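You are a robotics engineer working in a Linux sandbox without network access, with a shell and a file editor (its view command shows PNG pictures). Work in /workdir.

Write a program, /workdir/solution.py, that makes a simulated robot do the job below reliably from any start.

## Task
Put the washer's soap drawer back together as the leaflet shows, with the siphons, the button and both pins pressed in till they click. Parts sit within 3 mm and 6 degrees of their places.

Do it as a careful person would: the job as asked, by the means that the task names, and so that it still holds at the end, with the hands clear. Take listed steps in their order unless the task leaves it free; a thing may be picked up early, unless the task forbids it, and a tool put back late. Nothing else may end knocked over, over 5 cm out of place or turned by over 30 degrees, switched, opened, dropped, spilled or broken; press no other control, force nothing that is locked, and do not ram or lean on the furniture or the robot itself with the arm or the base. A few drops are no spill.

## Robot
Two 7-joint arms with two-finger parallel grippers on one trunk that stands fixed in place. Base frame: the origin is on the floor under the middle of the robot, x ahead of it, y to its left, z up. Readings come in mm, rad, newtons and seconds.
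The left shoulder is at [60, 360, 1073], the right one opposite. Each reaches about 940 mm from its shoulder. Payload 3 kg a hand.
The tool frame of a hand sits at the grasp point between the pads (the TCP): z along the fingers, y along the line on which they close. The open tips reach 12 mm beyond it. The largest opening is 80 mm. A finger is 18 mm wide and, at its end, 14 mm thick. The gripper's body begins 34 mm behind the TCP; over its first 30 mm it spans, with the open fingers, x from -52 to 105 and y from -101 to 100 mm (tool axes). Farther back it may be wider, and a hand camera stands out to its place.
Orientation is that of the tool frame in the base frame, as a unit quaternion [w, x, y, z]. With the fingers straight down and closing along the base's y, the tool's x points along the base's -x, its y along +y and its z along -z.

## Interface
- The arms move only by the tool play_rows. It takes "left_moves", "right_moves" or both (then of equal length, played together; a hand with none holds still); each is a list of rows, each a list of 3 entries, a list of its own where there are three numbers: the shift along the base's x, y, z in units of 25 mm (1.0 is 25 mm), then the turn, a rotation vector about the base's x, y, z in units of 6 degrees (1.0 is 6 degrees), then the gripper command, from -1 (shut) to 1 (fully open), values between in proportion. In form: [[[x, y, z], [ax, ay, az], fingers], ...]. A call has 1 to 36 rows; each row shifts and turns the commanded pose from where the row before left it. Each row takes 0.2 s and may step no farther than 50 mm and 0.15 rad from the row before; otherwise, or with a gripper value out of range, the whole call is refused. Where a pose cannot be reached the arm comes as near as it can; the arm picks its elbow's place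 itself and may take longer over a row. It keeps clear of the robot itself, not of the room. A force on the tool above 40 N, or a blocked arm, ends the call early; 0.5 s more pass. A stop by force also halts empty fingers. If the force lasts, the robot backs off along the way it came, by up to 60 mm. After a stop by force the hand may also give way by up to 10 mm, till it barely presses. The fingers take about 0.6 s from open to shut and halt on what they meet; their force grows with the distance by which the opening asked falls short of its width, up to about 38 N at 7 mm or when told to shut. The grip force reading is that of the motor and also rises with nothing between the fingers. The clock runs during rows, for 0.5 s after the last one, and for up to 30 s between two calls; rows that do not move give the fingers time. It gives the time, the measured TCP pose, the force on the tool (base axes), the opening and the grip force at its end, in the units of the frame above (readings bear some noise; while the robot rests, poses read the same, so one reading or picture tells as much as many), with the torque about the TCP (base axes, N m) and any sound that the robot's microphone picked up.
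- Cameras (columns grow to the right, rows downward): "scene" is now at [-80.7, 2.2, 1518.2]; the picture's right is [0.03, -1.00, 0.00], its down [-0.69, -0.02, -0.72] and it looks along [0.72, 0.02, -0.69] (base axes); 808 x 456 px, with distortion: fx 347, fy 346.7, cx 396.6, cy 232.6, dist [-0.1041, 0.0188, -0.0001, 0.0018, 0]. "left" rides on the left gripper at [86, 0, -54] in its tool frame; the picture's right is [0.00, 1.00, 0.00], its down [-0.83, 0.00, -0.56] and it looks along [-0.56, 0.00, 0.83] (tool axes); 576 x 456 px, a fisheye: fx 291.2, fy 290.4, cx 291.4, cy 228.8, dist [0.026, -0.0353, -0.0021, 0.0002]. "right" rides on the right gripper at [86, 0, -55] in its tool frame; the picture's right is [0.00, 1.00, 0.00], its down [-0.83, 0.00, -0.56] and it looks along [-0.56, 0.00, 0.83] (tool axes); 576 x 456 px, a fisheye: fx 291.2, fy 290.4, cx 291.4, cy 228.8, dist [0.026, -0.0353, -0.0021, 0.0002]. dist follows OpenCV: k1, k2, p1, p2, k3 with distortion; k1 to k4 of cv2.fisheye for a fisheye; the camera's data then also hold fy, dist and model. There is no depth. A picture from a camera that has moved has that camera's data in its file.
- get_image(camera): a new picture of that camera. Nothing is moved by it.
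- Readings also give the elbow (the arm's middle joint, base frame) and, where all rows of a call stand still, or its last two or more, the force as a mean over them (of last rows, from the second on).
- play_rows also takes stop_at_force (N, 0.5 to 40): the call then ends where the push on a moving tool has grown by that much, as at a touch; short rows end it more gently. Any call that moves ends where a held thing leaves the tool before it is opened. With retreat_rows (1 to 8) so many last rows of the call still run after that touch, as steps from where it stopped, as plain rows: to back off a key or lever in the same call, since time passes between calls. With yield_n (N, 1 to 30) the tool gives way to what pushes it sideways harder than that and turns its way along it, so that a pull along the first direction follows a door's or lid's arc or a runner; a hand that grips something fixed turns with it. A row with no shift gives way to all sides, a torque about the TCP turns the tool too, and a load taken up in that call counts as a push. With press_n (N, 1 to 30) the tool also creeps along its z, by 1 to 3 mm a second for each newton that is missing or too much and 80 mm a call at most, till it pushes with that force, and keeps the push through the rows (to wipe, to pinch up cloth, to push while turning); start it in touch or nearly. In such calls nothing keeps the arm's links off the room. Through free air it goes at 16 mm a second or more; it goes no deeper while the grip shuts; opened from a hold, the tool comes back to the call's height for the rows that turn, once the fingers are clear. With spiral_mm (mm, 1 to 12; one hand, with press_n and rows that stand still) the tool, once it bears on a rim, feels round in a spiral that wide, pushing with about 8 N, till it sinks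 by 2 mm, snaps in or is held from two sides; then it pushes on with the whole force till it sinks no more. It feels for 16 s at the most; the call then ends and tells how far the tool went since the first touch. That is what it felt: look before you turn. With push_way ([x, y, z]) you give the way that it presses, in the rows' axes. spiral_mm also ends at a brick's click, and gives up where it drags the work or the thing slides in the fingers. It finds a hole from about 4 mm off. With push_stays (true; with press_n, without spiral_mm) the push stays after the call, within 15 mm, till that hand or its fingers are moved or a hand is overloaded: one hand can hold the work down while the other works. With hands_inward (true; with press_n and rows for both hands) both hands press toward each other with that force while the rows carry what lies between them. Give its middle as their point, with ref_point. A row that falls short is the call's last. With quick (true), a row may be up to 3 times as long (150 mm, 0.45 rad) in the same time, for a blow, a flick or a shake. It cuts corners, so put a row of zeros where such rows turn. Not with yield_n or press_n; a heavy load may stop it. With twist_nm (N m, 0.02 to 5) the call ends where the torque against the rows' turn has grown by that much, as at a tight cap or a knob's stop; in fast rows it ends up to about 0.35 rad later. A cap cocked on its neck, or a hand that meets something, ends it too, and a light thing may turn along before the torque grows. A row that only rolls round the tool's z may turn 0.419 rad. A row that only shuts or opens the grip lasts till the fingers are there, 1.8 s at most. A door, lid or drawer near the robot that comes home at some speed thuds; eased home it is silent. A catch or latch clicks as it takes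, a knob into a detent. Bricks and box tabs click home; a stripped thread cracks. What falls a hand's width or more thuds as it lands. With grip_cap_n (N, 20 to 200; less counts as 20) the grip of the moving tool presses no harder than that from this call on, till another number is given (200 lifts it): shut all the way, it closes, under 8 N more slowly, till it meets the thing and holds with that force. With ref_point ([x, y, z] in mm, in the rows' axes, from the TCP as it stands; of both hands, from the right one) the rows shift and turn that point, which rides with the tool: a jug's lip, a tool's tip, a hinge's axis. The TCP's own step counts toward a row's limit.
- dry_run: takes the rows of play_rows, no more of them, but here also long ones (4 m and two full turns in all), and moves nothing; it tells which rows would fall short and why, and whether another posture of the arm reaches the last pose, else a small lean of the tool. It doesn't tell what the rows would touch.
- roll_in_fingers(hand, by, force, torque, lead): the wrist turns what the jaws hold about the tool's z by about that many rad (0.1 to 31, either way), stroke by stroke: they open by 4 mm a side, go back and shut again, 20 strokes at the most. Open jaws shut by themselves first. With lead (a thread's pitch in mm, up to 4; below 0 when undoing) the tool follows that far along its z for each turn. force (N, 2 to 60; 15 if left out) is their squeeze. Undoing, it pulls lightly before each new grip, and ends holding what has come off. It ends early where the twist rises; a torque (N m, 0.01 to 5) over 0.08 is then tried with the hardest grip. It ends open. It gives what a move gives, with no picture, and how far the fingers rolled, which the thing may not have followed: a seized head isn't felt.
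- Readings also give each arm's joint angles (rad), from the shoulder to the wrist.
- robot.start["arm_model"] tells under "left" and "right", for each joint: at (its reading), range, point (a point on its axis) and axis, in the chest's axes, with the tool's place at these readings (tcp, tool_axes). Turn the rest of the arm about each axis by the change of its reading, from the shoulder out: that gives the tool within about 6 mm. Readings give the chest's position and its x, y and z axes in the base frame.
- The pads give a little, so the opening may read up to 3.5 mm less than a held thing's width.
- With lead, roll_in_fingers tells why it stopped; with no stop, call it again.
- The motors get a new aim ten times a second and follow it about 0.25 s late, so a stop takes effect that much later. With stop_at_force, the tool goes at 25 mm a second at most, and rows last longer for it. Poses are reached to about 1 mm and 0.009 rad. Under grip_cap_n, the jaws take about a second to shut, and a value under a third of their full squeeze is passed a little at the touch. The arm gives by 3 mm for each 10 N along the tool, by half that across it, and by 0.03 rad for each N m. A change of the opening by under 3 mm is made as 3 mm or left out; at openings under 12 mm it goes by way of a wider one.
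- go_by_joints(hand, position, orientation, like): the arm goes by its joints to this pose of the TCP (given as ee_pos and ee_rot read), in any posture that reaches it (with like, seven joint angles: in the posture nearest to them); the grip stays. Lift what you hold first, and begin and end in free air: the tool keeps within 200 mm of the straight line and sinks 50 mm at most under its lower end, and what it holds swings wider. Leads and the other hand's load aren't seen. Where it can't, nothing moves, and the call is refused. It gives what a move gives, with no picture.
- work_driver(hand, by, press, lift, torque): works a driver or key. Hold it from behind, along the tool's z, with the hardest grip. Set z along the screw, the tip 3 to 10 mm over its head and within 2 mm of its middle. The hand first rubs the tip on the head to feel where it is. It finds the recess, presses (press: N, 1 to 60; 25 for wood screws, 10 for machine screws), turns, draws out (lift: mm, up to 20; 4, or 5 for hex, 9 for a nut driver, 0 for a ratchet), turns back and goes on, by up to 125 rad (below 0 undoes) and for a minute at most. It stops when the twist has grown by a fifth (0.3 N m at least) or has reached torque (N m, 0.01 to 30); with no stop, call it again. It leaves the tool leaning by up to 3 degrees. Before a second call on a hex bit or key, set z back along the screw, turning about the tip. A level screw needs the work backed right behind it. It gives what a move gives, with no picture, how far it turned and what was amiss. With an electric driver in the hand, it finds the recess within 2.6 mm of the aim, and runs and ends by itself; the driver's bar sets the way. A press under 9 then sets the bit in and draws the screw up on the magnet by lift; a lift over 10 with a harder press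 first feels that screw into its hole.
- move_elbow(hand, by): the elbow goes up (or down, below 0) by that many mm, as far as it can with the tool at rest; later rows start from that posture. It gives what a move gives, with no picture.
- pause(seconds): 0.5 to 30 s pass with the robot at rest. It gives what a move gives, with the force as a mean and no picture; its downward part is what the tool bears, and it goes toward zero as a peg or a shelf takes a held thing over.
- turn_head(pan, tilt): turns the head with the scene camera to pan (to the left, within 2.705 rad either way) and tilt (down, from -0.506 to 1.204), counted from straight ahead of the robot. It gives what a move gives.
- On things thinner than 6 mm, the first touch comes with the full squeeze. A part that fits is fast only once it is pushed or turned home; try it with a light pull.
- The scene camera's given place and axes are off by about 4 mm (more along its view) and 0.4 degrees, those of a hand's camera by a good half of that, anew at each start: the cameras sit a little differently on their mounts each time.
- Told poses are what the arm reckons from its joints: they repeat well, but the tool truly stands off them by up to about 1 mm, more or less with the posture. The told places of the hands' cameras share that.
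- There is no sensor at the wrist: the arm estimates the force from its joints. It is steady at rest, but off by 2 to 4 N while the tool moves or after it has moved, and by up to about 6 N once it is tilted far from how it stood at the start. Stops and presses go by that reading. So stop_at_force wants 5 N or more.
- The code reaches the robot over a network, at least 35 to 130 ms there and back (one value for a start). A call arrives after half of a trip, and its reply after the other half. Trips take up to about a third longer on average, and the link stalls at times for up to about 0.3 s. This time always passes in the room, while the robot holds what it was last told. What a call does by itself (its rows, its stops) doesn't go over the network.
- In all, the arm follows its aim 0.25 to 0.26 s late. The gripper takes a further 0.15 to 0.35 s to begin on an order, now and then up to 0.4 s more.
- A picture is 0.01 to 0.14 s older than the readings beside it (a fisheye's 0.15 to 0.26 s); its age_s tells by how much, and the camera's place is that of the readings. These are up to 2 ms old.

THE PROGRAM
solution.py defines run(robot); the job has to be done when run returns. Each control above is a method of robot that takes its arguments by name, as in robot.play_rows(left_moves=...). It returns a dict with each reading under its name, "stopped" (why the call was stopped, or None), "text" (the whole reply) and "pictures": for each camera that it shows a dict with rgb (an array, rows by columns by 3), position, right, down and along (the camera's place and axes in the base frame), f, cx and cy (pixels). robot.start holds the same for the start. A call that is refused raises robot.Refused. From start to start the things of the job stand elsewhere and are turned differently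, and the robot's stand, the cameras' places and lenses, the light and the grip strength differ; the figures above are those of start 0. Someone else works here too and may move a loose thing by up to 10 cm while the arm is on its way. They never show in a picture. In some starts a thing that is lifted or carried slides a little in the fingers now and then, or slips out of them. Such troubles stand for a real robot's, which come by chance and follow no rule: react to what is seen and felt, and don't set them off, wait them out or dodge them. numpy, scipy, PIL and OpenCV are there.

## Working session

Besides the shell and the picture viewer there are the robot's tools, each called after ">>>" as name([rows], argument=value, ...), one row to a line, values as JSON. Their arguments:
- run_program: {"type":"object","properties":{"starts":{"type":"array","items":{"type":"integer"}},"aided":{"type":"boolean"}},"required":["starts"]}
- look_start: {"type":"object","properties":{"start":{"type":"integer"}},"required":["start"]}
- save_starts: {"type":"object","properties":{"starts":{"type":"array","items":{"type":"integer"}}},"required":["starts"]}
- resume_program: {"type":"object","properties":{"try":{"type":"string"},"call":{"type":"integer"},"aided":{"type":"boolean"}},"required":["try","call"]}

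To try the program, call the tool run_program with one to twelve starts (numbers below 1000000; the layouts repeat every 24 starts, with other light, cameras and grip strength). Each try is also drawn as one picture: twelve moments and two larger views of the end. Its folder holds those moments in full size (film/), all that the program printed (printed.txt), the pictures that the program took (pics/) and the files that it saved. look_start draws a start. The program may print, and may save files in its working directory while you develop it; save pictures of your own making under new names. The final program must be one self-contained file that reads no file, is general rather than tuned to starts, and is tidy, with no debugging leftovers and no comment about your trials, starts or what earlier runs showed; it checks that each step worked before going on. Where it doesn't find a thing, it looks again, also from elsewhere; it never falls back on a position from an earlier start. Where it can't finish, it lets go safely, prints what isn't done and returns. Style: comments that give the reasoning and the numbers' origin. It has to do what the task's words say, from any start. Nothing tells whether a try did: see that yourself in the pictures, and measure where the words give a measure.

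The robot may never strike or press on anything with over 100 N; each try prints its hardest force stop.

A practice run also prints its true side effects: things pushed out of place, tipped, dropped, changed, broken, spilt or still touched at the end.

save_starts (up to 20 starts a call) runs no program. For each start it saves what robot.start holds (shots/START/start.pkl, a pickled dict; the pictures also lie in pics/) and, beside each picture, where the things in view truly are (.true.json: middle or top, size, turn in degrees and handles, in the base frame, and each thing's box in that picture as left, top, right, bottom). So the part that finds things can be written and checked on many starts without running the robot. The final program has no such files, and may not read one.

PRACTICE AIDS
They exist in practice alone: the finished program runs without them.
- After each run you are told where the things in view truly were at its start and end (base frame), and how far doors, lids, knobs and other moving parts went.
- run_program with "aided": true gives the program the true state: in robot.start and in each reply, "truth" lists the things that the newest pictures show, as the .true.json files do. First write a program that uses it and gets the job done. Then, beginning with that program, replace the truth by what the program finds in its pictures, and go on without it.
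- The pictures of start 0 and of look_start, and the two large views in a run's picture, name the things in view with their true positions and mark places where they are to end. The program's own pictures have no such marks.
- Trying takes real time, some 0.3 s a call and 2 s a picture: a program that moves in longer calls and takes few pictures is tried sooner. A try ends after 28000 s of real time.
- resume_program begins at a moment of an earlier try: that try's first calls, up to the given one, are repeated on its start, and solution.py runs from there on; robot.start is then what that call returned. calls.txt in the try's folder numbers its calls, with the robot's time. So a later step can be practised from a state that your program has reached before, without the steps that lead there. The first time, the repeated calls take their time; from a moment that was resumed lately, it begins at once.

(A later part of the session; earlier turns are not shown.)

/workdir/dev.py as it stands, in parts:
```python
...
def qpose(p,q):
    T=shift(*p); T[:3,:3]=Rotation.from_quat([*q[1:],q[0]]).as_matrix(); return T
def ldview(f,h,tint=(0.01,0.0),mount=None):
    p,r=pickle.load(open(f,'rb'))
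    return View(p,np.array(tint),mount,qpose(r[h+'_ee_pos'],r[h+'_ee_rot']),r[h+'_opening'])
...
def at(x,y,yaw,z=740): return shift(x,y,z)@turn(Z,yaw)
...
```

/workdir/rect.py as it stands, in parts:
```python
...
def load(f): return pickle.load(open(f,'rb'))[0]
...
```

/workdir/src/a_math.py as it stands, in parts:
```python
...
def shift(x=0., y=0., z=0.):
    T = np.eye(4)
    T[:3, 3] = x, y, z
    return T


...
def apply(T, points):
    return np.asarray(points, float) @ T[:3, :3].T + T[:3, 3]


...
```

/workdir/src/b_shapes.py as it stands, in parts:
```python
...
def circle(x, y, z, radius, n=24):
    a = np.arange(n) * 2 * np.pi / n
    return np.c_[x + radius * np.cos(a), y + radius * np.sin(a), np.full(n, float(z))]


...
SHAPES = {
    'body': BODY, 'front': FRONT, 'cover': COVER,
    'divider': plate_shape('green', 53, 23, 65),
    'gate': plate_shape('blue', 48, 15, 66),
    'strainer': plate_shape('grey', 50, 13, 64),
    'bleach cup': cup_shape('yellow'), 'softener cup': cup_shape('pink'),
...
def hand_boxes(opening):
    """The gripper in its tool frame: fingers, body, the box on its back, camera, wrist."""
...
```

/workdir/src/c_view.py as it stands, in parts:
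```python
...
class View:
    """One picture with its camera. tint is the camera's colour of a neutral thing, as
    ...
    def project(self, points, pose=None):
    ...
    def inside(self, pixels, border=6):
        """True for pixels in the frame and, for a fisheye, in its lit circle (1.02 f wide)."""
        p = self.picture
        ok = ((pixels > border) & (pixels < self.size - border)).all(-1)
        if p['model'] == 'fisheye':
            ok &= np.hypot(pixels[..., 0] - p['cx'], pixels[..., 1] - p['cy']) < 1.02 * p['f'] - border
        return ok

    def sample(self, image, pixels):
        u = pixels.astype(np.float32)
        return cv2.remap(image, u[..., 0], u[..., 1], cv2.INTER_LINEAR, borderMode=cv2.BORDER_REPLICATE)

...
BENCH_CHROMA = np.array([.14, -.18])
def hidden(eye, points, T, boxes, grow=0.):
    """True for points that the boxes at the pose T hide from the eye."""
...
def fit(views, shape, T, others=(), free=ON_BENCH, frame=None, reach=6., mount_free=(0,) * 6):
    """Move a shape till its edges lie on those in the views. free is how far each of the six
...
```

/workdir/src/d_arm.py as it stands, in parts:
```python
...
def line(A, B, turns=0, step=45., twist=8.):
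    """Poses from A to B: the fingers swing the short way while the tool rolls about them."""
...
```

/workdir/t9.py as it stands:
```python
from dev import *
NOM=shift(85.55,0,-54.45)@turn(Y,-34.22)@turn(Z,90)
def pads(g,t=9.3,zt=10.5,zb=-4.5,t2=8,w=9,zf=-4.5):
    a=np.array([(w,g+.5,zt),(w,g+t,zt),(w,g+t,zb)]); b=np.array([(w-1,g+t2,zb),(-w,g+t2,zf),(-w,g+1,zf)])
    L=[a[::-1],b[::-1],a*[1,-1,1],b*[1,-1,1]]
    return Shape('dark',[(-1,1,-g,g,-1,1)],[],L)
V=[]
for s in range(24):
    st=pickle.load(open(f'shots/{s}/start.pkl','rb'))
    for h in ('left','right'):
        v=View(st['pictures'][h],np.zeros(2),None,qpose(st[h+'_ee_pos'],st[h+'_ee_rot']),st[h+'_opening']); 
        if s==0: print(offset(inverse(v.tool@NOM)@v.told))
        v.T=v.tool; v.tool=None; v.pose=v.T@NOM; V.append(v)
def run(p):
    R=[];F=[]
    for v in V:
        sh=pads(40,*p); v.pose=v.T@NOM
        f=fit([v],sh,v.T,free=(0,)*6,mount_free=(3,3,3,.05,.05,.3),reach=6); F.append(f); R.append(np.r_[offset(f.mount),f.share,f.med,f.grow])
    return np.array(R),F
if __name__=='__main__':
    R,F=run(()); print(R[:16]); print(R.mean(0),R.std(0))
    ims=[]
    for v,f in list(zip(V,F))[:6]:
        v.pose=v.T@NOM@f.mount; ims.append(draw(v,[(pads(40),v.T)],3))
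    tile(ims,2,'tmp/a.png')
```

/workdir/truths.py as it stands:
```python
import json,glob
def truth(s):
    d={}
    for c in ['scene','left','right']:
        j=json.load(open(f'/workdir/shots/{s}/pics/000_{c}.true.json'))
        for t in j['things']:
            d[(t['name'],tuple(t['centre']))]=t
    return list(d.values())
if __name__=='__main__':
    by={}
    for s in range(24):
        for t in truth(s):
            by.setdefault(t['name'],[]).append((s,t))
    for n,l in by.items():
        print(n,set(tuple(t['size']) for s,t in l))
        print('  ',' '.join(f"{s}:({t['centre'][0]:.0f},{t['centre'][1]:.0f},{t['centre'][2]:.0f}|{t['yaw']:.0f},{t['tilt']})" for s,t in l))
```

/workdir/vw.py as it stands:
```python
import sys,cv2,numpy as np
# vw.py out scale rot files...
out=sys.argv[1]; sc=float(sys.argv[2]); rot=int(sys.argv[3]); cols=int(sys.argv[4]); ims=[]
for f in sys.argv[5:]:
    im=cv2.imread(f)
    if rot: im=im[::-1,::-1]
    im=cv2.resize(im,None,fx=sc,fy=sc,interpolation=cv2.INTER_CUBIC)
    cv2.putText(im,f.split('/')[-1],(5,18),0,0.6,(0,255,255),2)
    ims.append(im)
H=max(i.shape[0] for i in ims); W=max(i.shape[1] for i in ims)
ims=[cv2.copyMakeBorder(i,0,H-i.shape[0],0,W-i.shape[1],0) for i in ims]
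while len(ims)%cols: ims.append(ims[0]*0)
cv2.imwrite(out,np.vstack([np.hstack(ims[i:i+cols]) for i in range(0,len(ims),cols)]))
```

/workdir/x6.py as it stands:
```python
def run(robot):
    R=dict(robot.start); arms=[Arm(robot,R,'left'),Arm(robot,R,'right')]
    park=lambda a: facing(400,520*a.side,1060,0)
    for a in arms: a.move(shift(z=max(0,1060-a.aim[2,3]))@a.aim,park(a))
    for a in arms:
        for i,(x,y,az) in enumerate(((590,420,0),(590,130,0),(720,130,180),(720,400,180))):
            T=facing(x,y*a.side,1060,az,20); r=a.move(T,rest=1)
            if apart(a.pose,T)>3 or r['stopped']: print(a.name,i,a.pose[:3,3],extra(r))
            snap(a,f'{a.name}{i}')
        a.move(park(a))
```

```bash
cd /workdir && mkdir -p sv && for s in $(seq 0 23); do d=$(ls -d runs/01[01]_start$s); ln -sfn ../$d sv/$s; done; D=sv/13; python vw.py tmp/a.png 0.83 1 4 $D/left0.png $D/left1.png $D/right1.png $D/right0.png $D/left3.png $D/left2.png $D/right2.png $D/right3.png; cat sv/*/printed.txt | head
```

```text
(no output)
```

View /workdir/tmp/a.png

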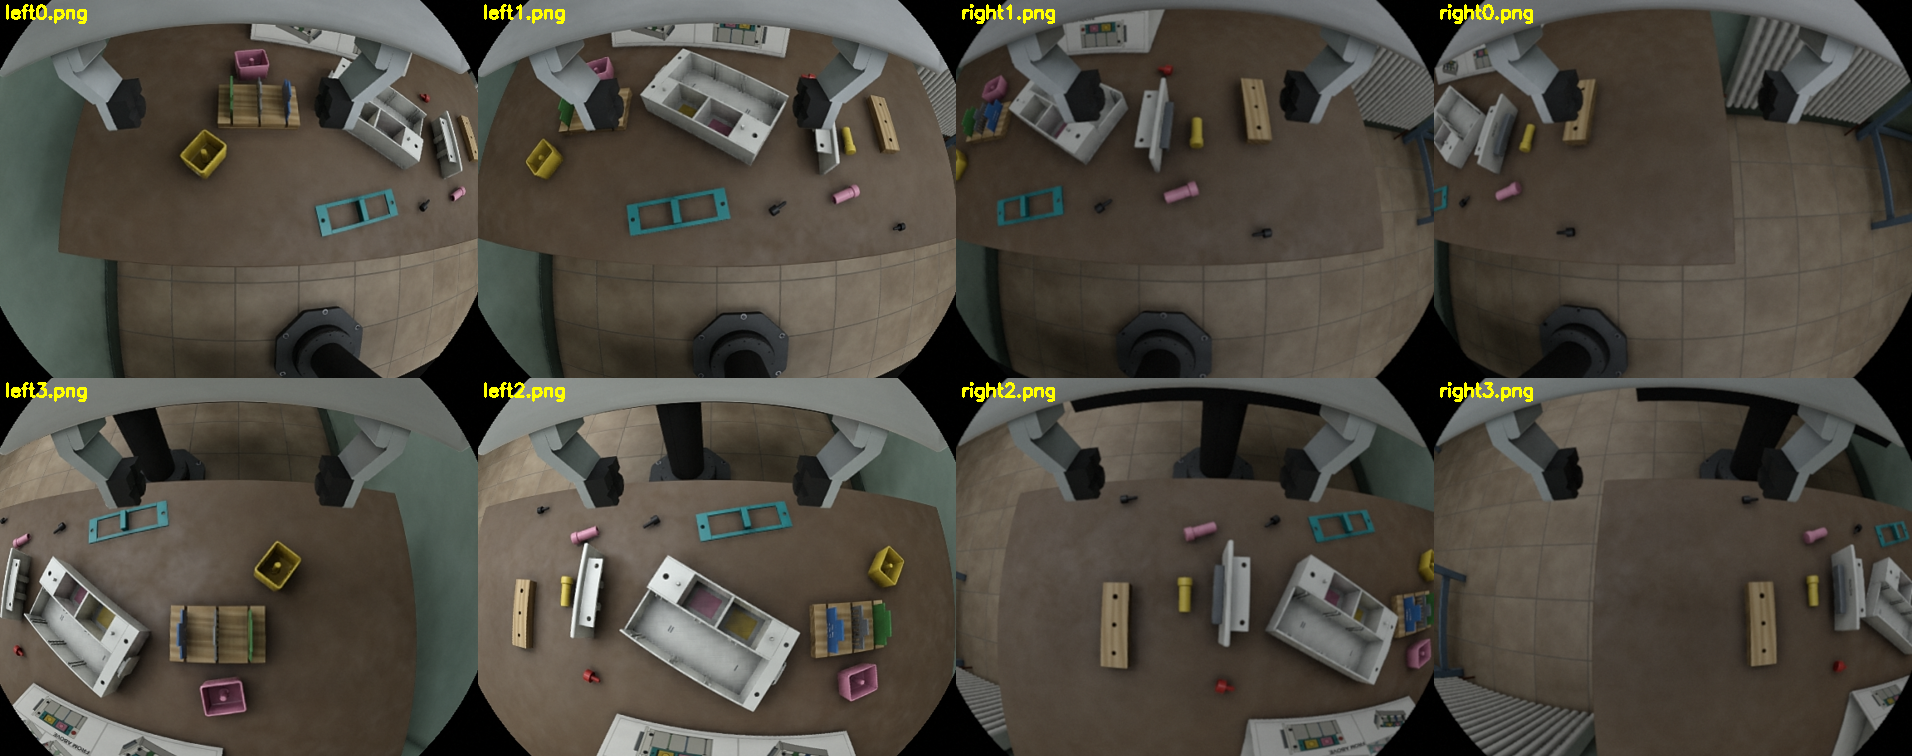

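```bash
cd /workdir && cat >> dev.py <<'EOF'
from truths import truth as truth0
NAMES={'soap drawer body':'body','drawer front':'front','cup cover':'cover','prewash divider':'divider','gel gate':'gate','release button':'button','locking pin':'pin 1'}
def true_things(s):
    L=list(truth0(s))
    for f in sorted(glob.glob(f'/workdir/sv/{s}/*.pkl')): L+=pickle.load(open(f,'rb'))[1]['truth'] or []
    T={}
    for t in L:
        n=NAMES.get(t['name'],t['name'])
        if n=='pin 1' and n in T and np.linalg.norm(np.subtract(T[n]['centre'],t['centre']))>3: n='pin 2'
        T.setdefault(n,t)
    return T
EOF
cat > t12.py <<'EOF'
from t9 import pads,NOM
from dev import *
S={}
for s in range(24):
    TT=true_things(s); st=pickle.load(open(f'shots/{s}/start.pkl','rb'))
    poses={}
    for n,t in TT.items():
        if n in SHAPES and t['tilt']<10: poses[n]=at(*t['centre'][:2],t['yaw'],746 if n in('divider','gate','strainer') else 740)@shift(-3.5*(n=='body'))
    info=[]
    for h in ('left','right'):
        v=View(st['pictures'][h],np.zeros(2)); T=qpose(st[h+'_ee_pos'],st[h+'_ee_rot']); v.pose=T@NOM
        M=NOM@fit([v],pads(40,9.3,9.5,-5.5,8,9,-5.5),T,free=(0,)*6,mount_free=(3,3,3,.05,.05,.3),reach=6).mount
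        V=[ldview(f'sv/{s}/{h}{i}.pkl',h) for i in range(4)]
        G=np.array([(x,y,740) for x in range(560,860,10) for y in range(-350,350,10)],float)
        def samp(v,P,skip=None):
            px=v.project(P); ok=v.inside(px)&~hidden(v.eye,P,v.tool,hand_boxes(80)[:8],4)
            for n,T in poses.items():
                if n!=skip: ok&=~hidden(v.eye,P,T,SHAPES[n].boxes,1)
            if not ok.any(): return np.zeros((0,3))
            l=np.log(v.sample(v.rgb,px[ok][None])[0]+4); return np.c_[l.mean(1),l[:,0]-l[:,1],l[:,2]-l[:,1]]
        for v in V: v.pose=v.tool@M
        meds=[np.median(samp(v,G),0) for v in V]; ref=np.median(meds,0); info.append(np.array(meds)[:,0])
        for v,m in zip(V,meds):
            r=np.r_[m[0],ref[1:]-BENCH_CHROMA]
            S.setdefault('bench',[]).append(samp(v,G[::7])-r)
            for n,t in TT.items():
                if n=='leaflet': continue
                if n in poses:
                    b=SHAPES[n].boxes[0]; b=b+np.minimum(np.ptp(b,axis=1)/2,3)[:,None]*[1,-1]
                    if n=='strainer': b=np.array([[0,0],[-10,10],[45,60]])
                    P=apply(poses[n],b[:,0]+np.random.rand(30,3)*np.ptp(b,axis=1))
                else: P=np.array(t['centre'])+np.random.randn(10,3)*.7
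                S.setdefault(n,[]).append(samp(v,P,n)-r)
    if s<6: print(s,*info)
S={k:np.vstack(v) for k,v in S.items()}; pickle.dump(S,open('tmp/col.pkl','wb'))
for k,v in S.items(): print(f'{k:16s}',len(v),*[np.percentile(v[:,i],[3,20,50,80,97]) for i in range(3)])
im=np.full((900,1800,3),255,np.uint8)
C={'bench':(60,90,140),'body':(200,200,200),'front':(170,200,170),'cover':(160,160,0),'divider':(0,160,0),'gate':(200,60,0),'strainer':(110,110,110),'bleach cup':(0,210,230),'bleach siphon':(0,170,200),'softener cup':(200,120,255),'softener siphon':(200,60,220),'button':(0,0,220),'pin 1':(0,0,0),'pin 2':(0,0,0),'draining block':(60,150,255),'pin holder':(0,120,255)}
for k in range(-15,16):
    for o in (0,900):
        cv2.line(im,(int(o+450+k*35),0),(int(o+450+k*35),900),(235,235,235) if k%5 else (180,180,180)); cv2.line(im,(o,int(300+k*35)),(o+900,int(300+k*35)),(235,235,235) if k%5 else (180,180,180))
al=[(k,p) for k,v in S.items() for p in v[np.random.permutation(len(v))[:1200]]]; np.random.shuffle(al)
for k,(l,a,b) in al:
    cv2.circle(im,(int(450+a*350),int(300-b*350)),1,C[k],-1)
    if k in('bench','body','front','strainer','pin 1','pin 2','draining block','pin holder'): cv2.circle(im,(int(1350+(a-b)*700),int(300-l*175)),1,C[k],-1)
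cv2.imwrite('tmp/a.png',im)
EOF
python t12.py
```

```text
[-0.5   0.67  1.24 -0.    0.02  0.05]
[ 0.06 -0.75 -0.24 -0.05 -0.04  0.02]
0 [4.75 4.74 4.82 4.91] [4.64 4.61 4.67 4.68]
1 [4.99 4.92 4.82 4.95] [4.79 4.7  4.74 4.8 ]
2 [4.73 4.56 4.67 4.62] [4.72 4.62 4.71 4.7 ]
3 [4.72 4.71 4.68 4.65] [4.42 4.57 4.59 4.43]
4 [4.58 4.66 4.68 4.81] [4.46 4.46 4.5  4.52]
5 [4.61 4.56 4.56 4.56] [4.56 4.54 4.65 4.7 ]
bench            32282 [-0.61 -0.15  0.01  0.1   0.29] [0.05 0.12 0.14 0.16 0.2 ] [-0.26 -0.21 -0.18 -0.15 -0.08]
body             4968 [-0.43  0.05  0.43  0.65  0.8 ] [-0.02 -0.01  0.01  0.02  0.12] [-0.19 -0.08 -0.05 -0.02  0.01]
strainer         3754 [-0.85 -0.46 -0.22 -0.05  0.18] [-0.07 -0.03  0.01  0.05  0.12] [-0.34 -0.14 -0.05  0.01  0.04]
gate             2622 [-1.23 -0.79 -0.32 -0.13  0.14] [-0.59 -0.5  -0.26 -0.07  0.08] [-0.12  0.08  0.25  0.36  0.41]
divider          2498 [-1.21 -0.88 -0.6  -0.36 -0.02] [-0.58 -0.52 -0.39 -0.17 -0.02] [-0.81 -0.73 -0.67 -0.55 -0.31]
softener cup     3672 [-1.33 -0.6  -0.13  0.24  0.49] [0.26 0.36 0.46 0.6  0.88] [0.04 0.1  0.15 0.2  0.27]
bleach cup       3797 [-1.51 -0.82 -0.31  0.1   0.37] [0.09 0.12 0.17 0.22 0.35] [-1.68 -1.31 -1.06 -0.81 -0.41]
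cover            4678 [-0.29 -0.03  0.11  0.26  0.52] [-0.91 -0.73 -0.52 -0.32 -0.2 ] [-0.07 -0.03 -0.01  0.01  0.03]
front            3954 [-0.58 -0.02  0.34  0.7   0.84] [-0.04 -0.02 -0.    0.03  0.07] [-0.16 -0.09 -0.04 -0.01  0.03]
softener siphon  1472 [0.24 0.51 0.62 0.72 0.81] [0.14 0.21 0.26 0.3  0.35] [0.05 0.08 0.1  0.13 0.15]
bleach siphon    1397 [0.12 0.38 0.52 0.62 0.71] [0.03 0.05 0.07 0.09 0.13] [-0.87 -0.76 -0.64 -0.54 -0.44]
button           1441 [-0.95 -0.45 -0.17  0.08  0.37] [0.51 0.66 0.79 0.94 1.14] [-0.17 -0.1  -0.07 -0.04 -0.01]
pin 1            1471 [-1.35 -0.93 -0.62 -0.38 -0.19] [-0.02  0.    0.03  0.07  0.14] [-0.18 -0.1  -0.05 -0.02  0.01]
pin 2            1411 [-1.1  -0.69 -0.48 -0.32 -0.13] [-0.02 -0.    0.03  0.07  0.11] [-0.16 -0.09 -0.05 -0.02  0.01]
pin holder       4064 [-0.73  0.33  0.5   0.59  0.69] [0.08 0.1  0.12 0.14 0.3 ] [-0.56 -0.3  -0.26 -0.23 -0.2 ]
draining block   1859 [-0.76 -0.26 -0.02  0.2   0.36] [0.1  0.14 0.16 0.18 0.21] [-0.49 -0.4  -0.34 -0.29 -0.23]
```

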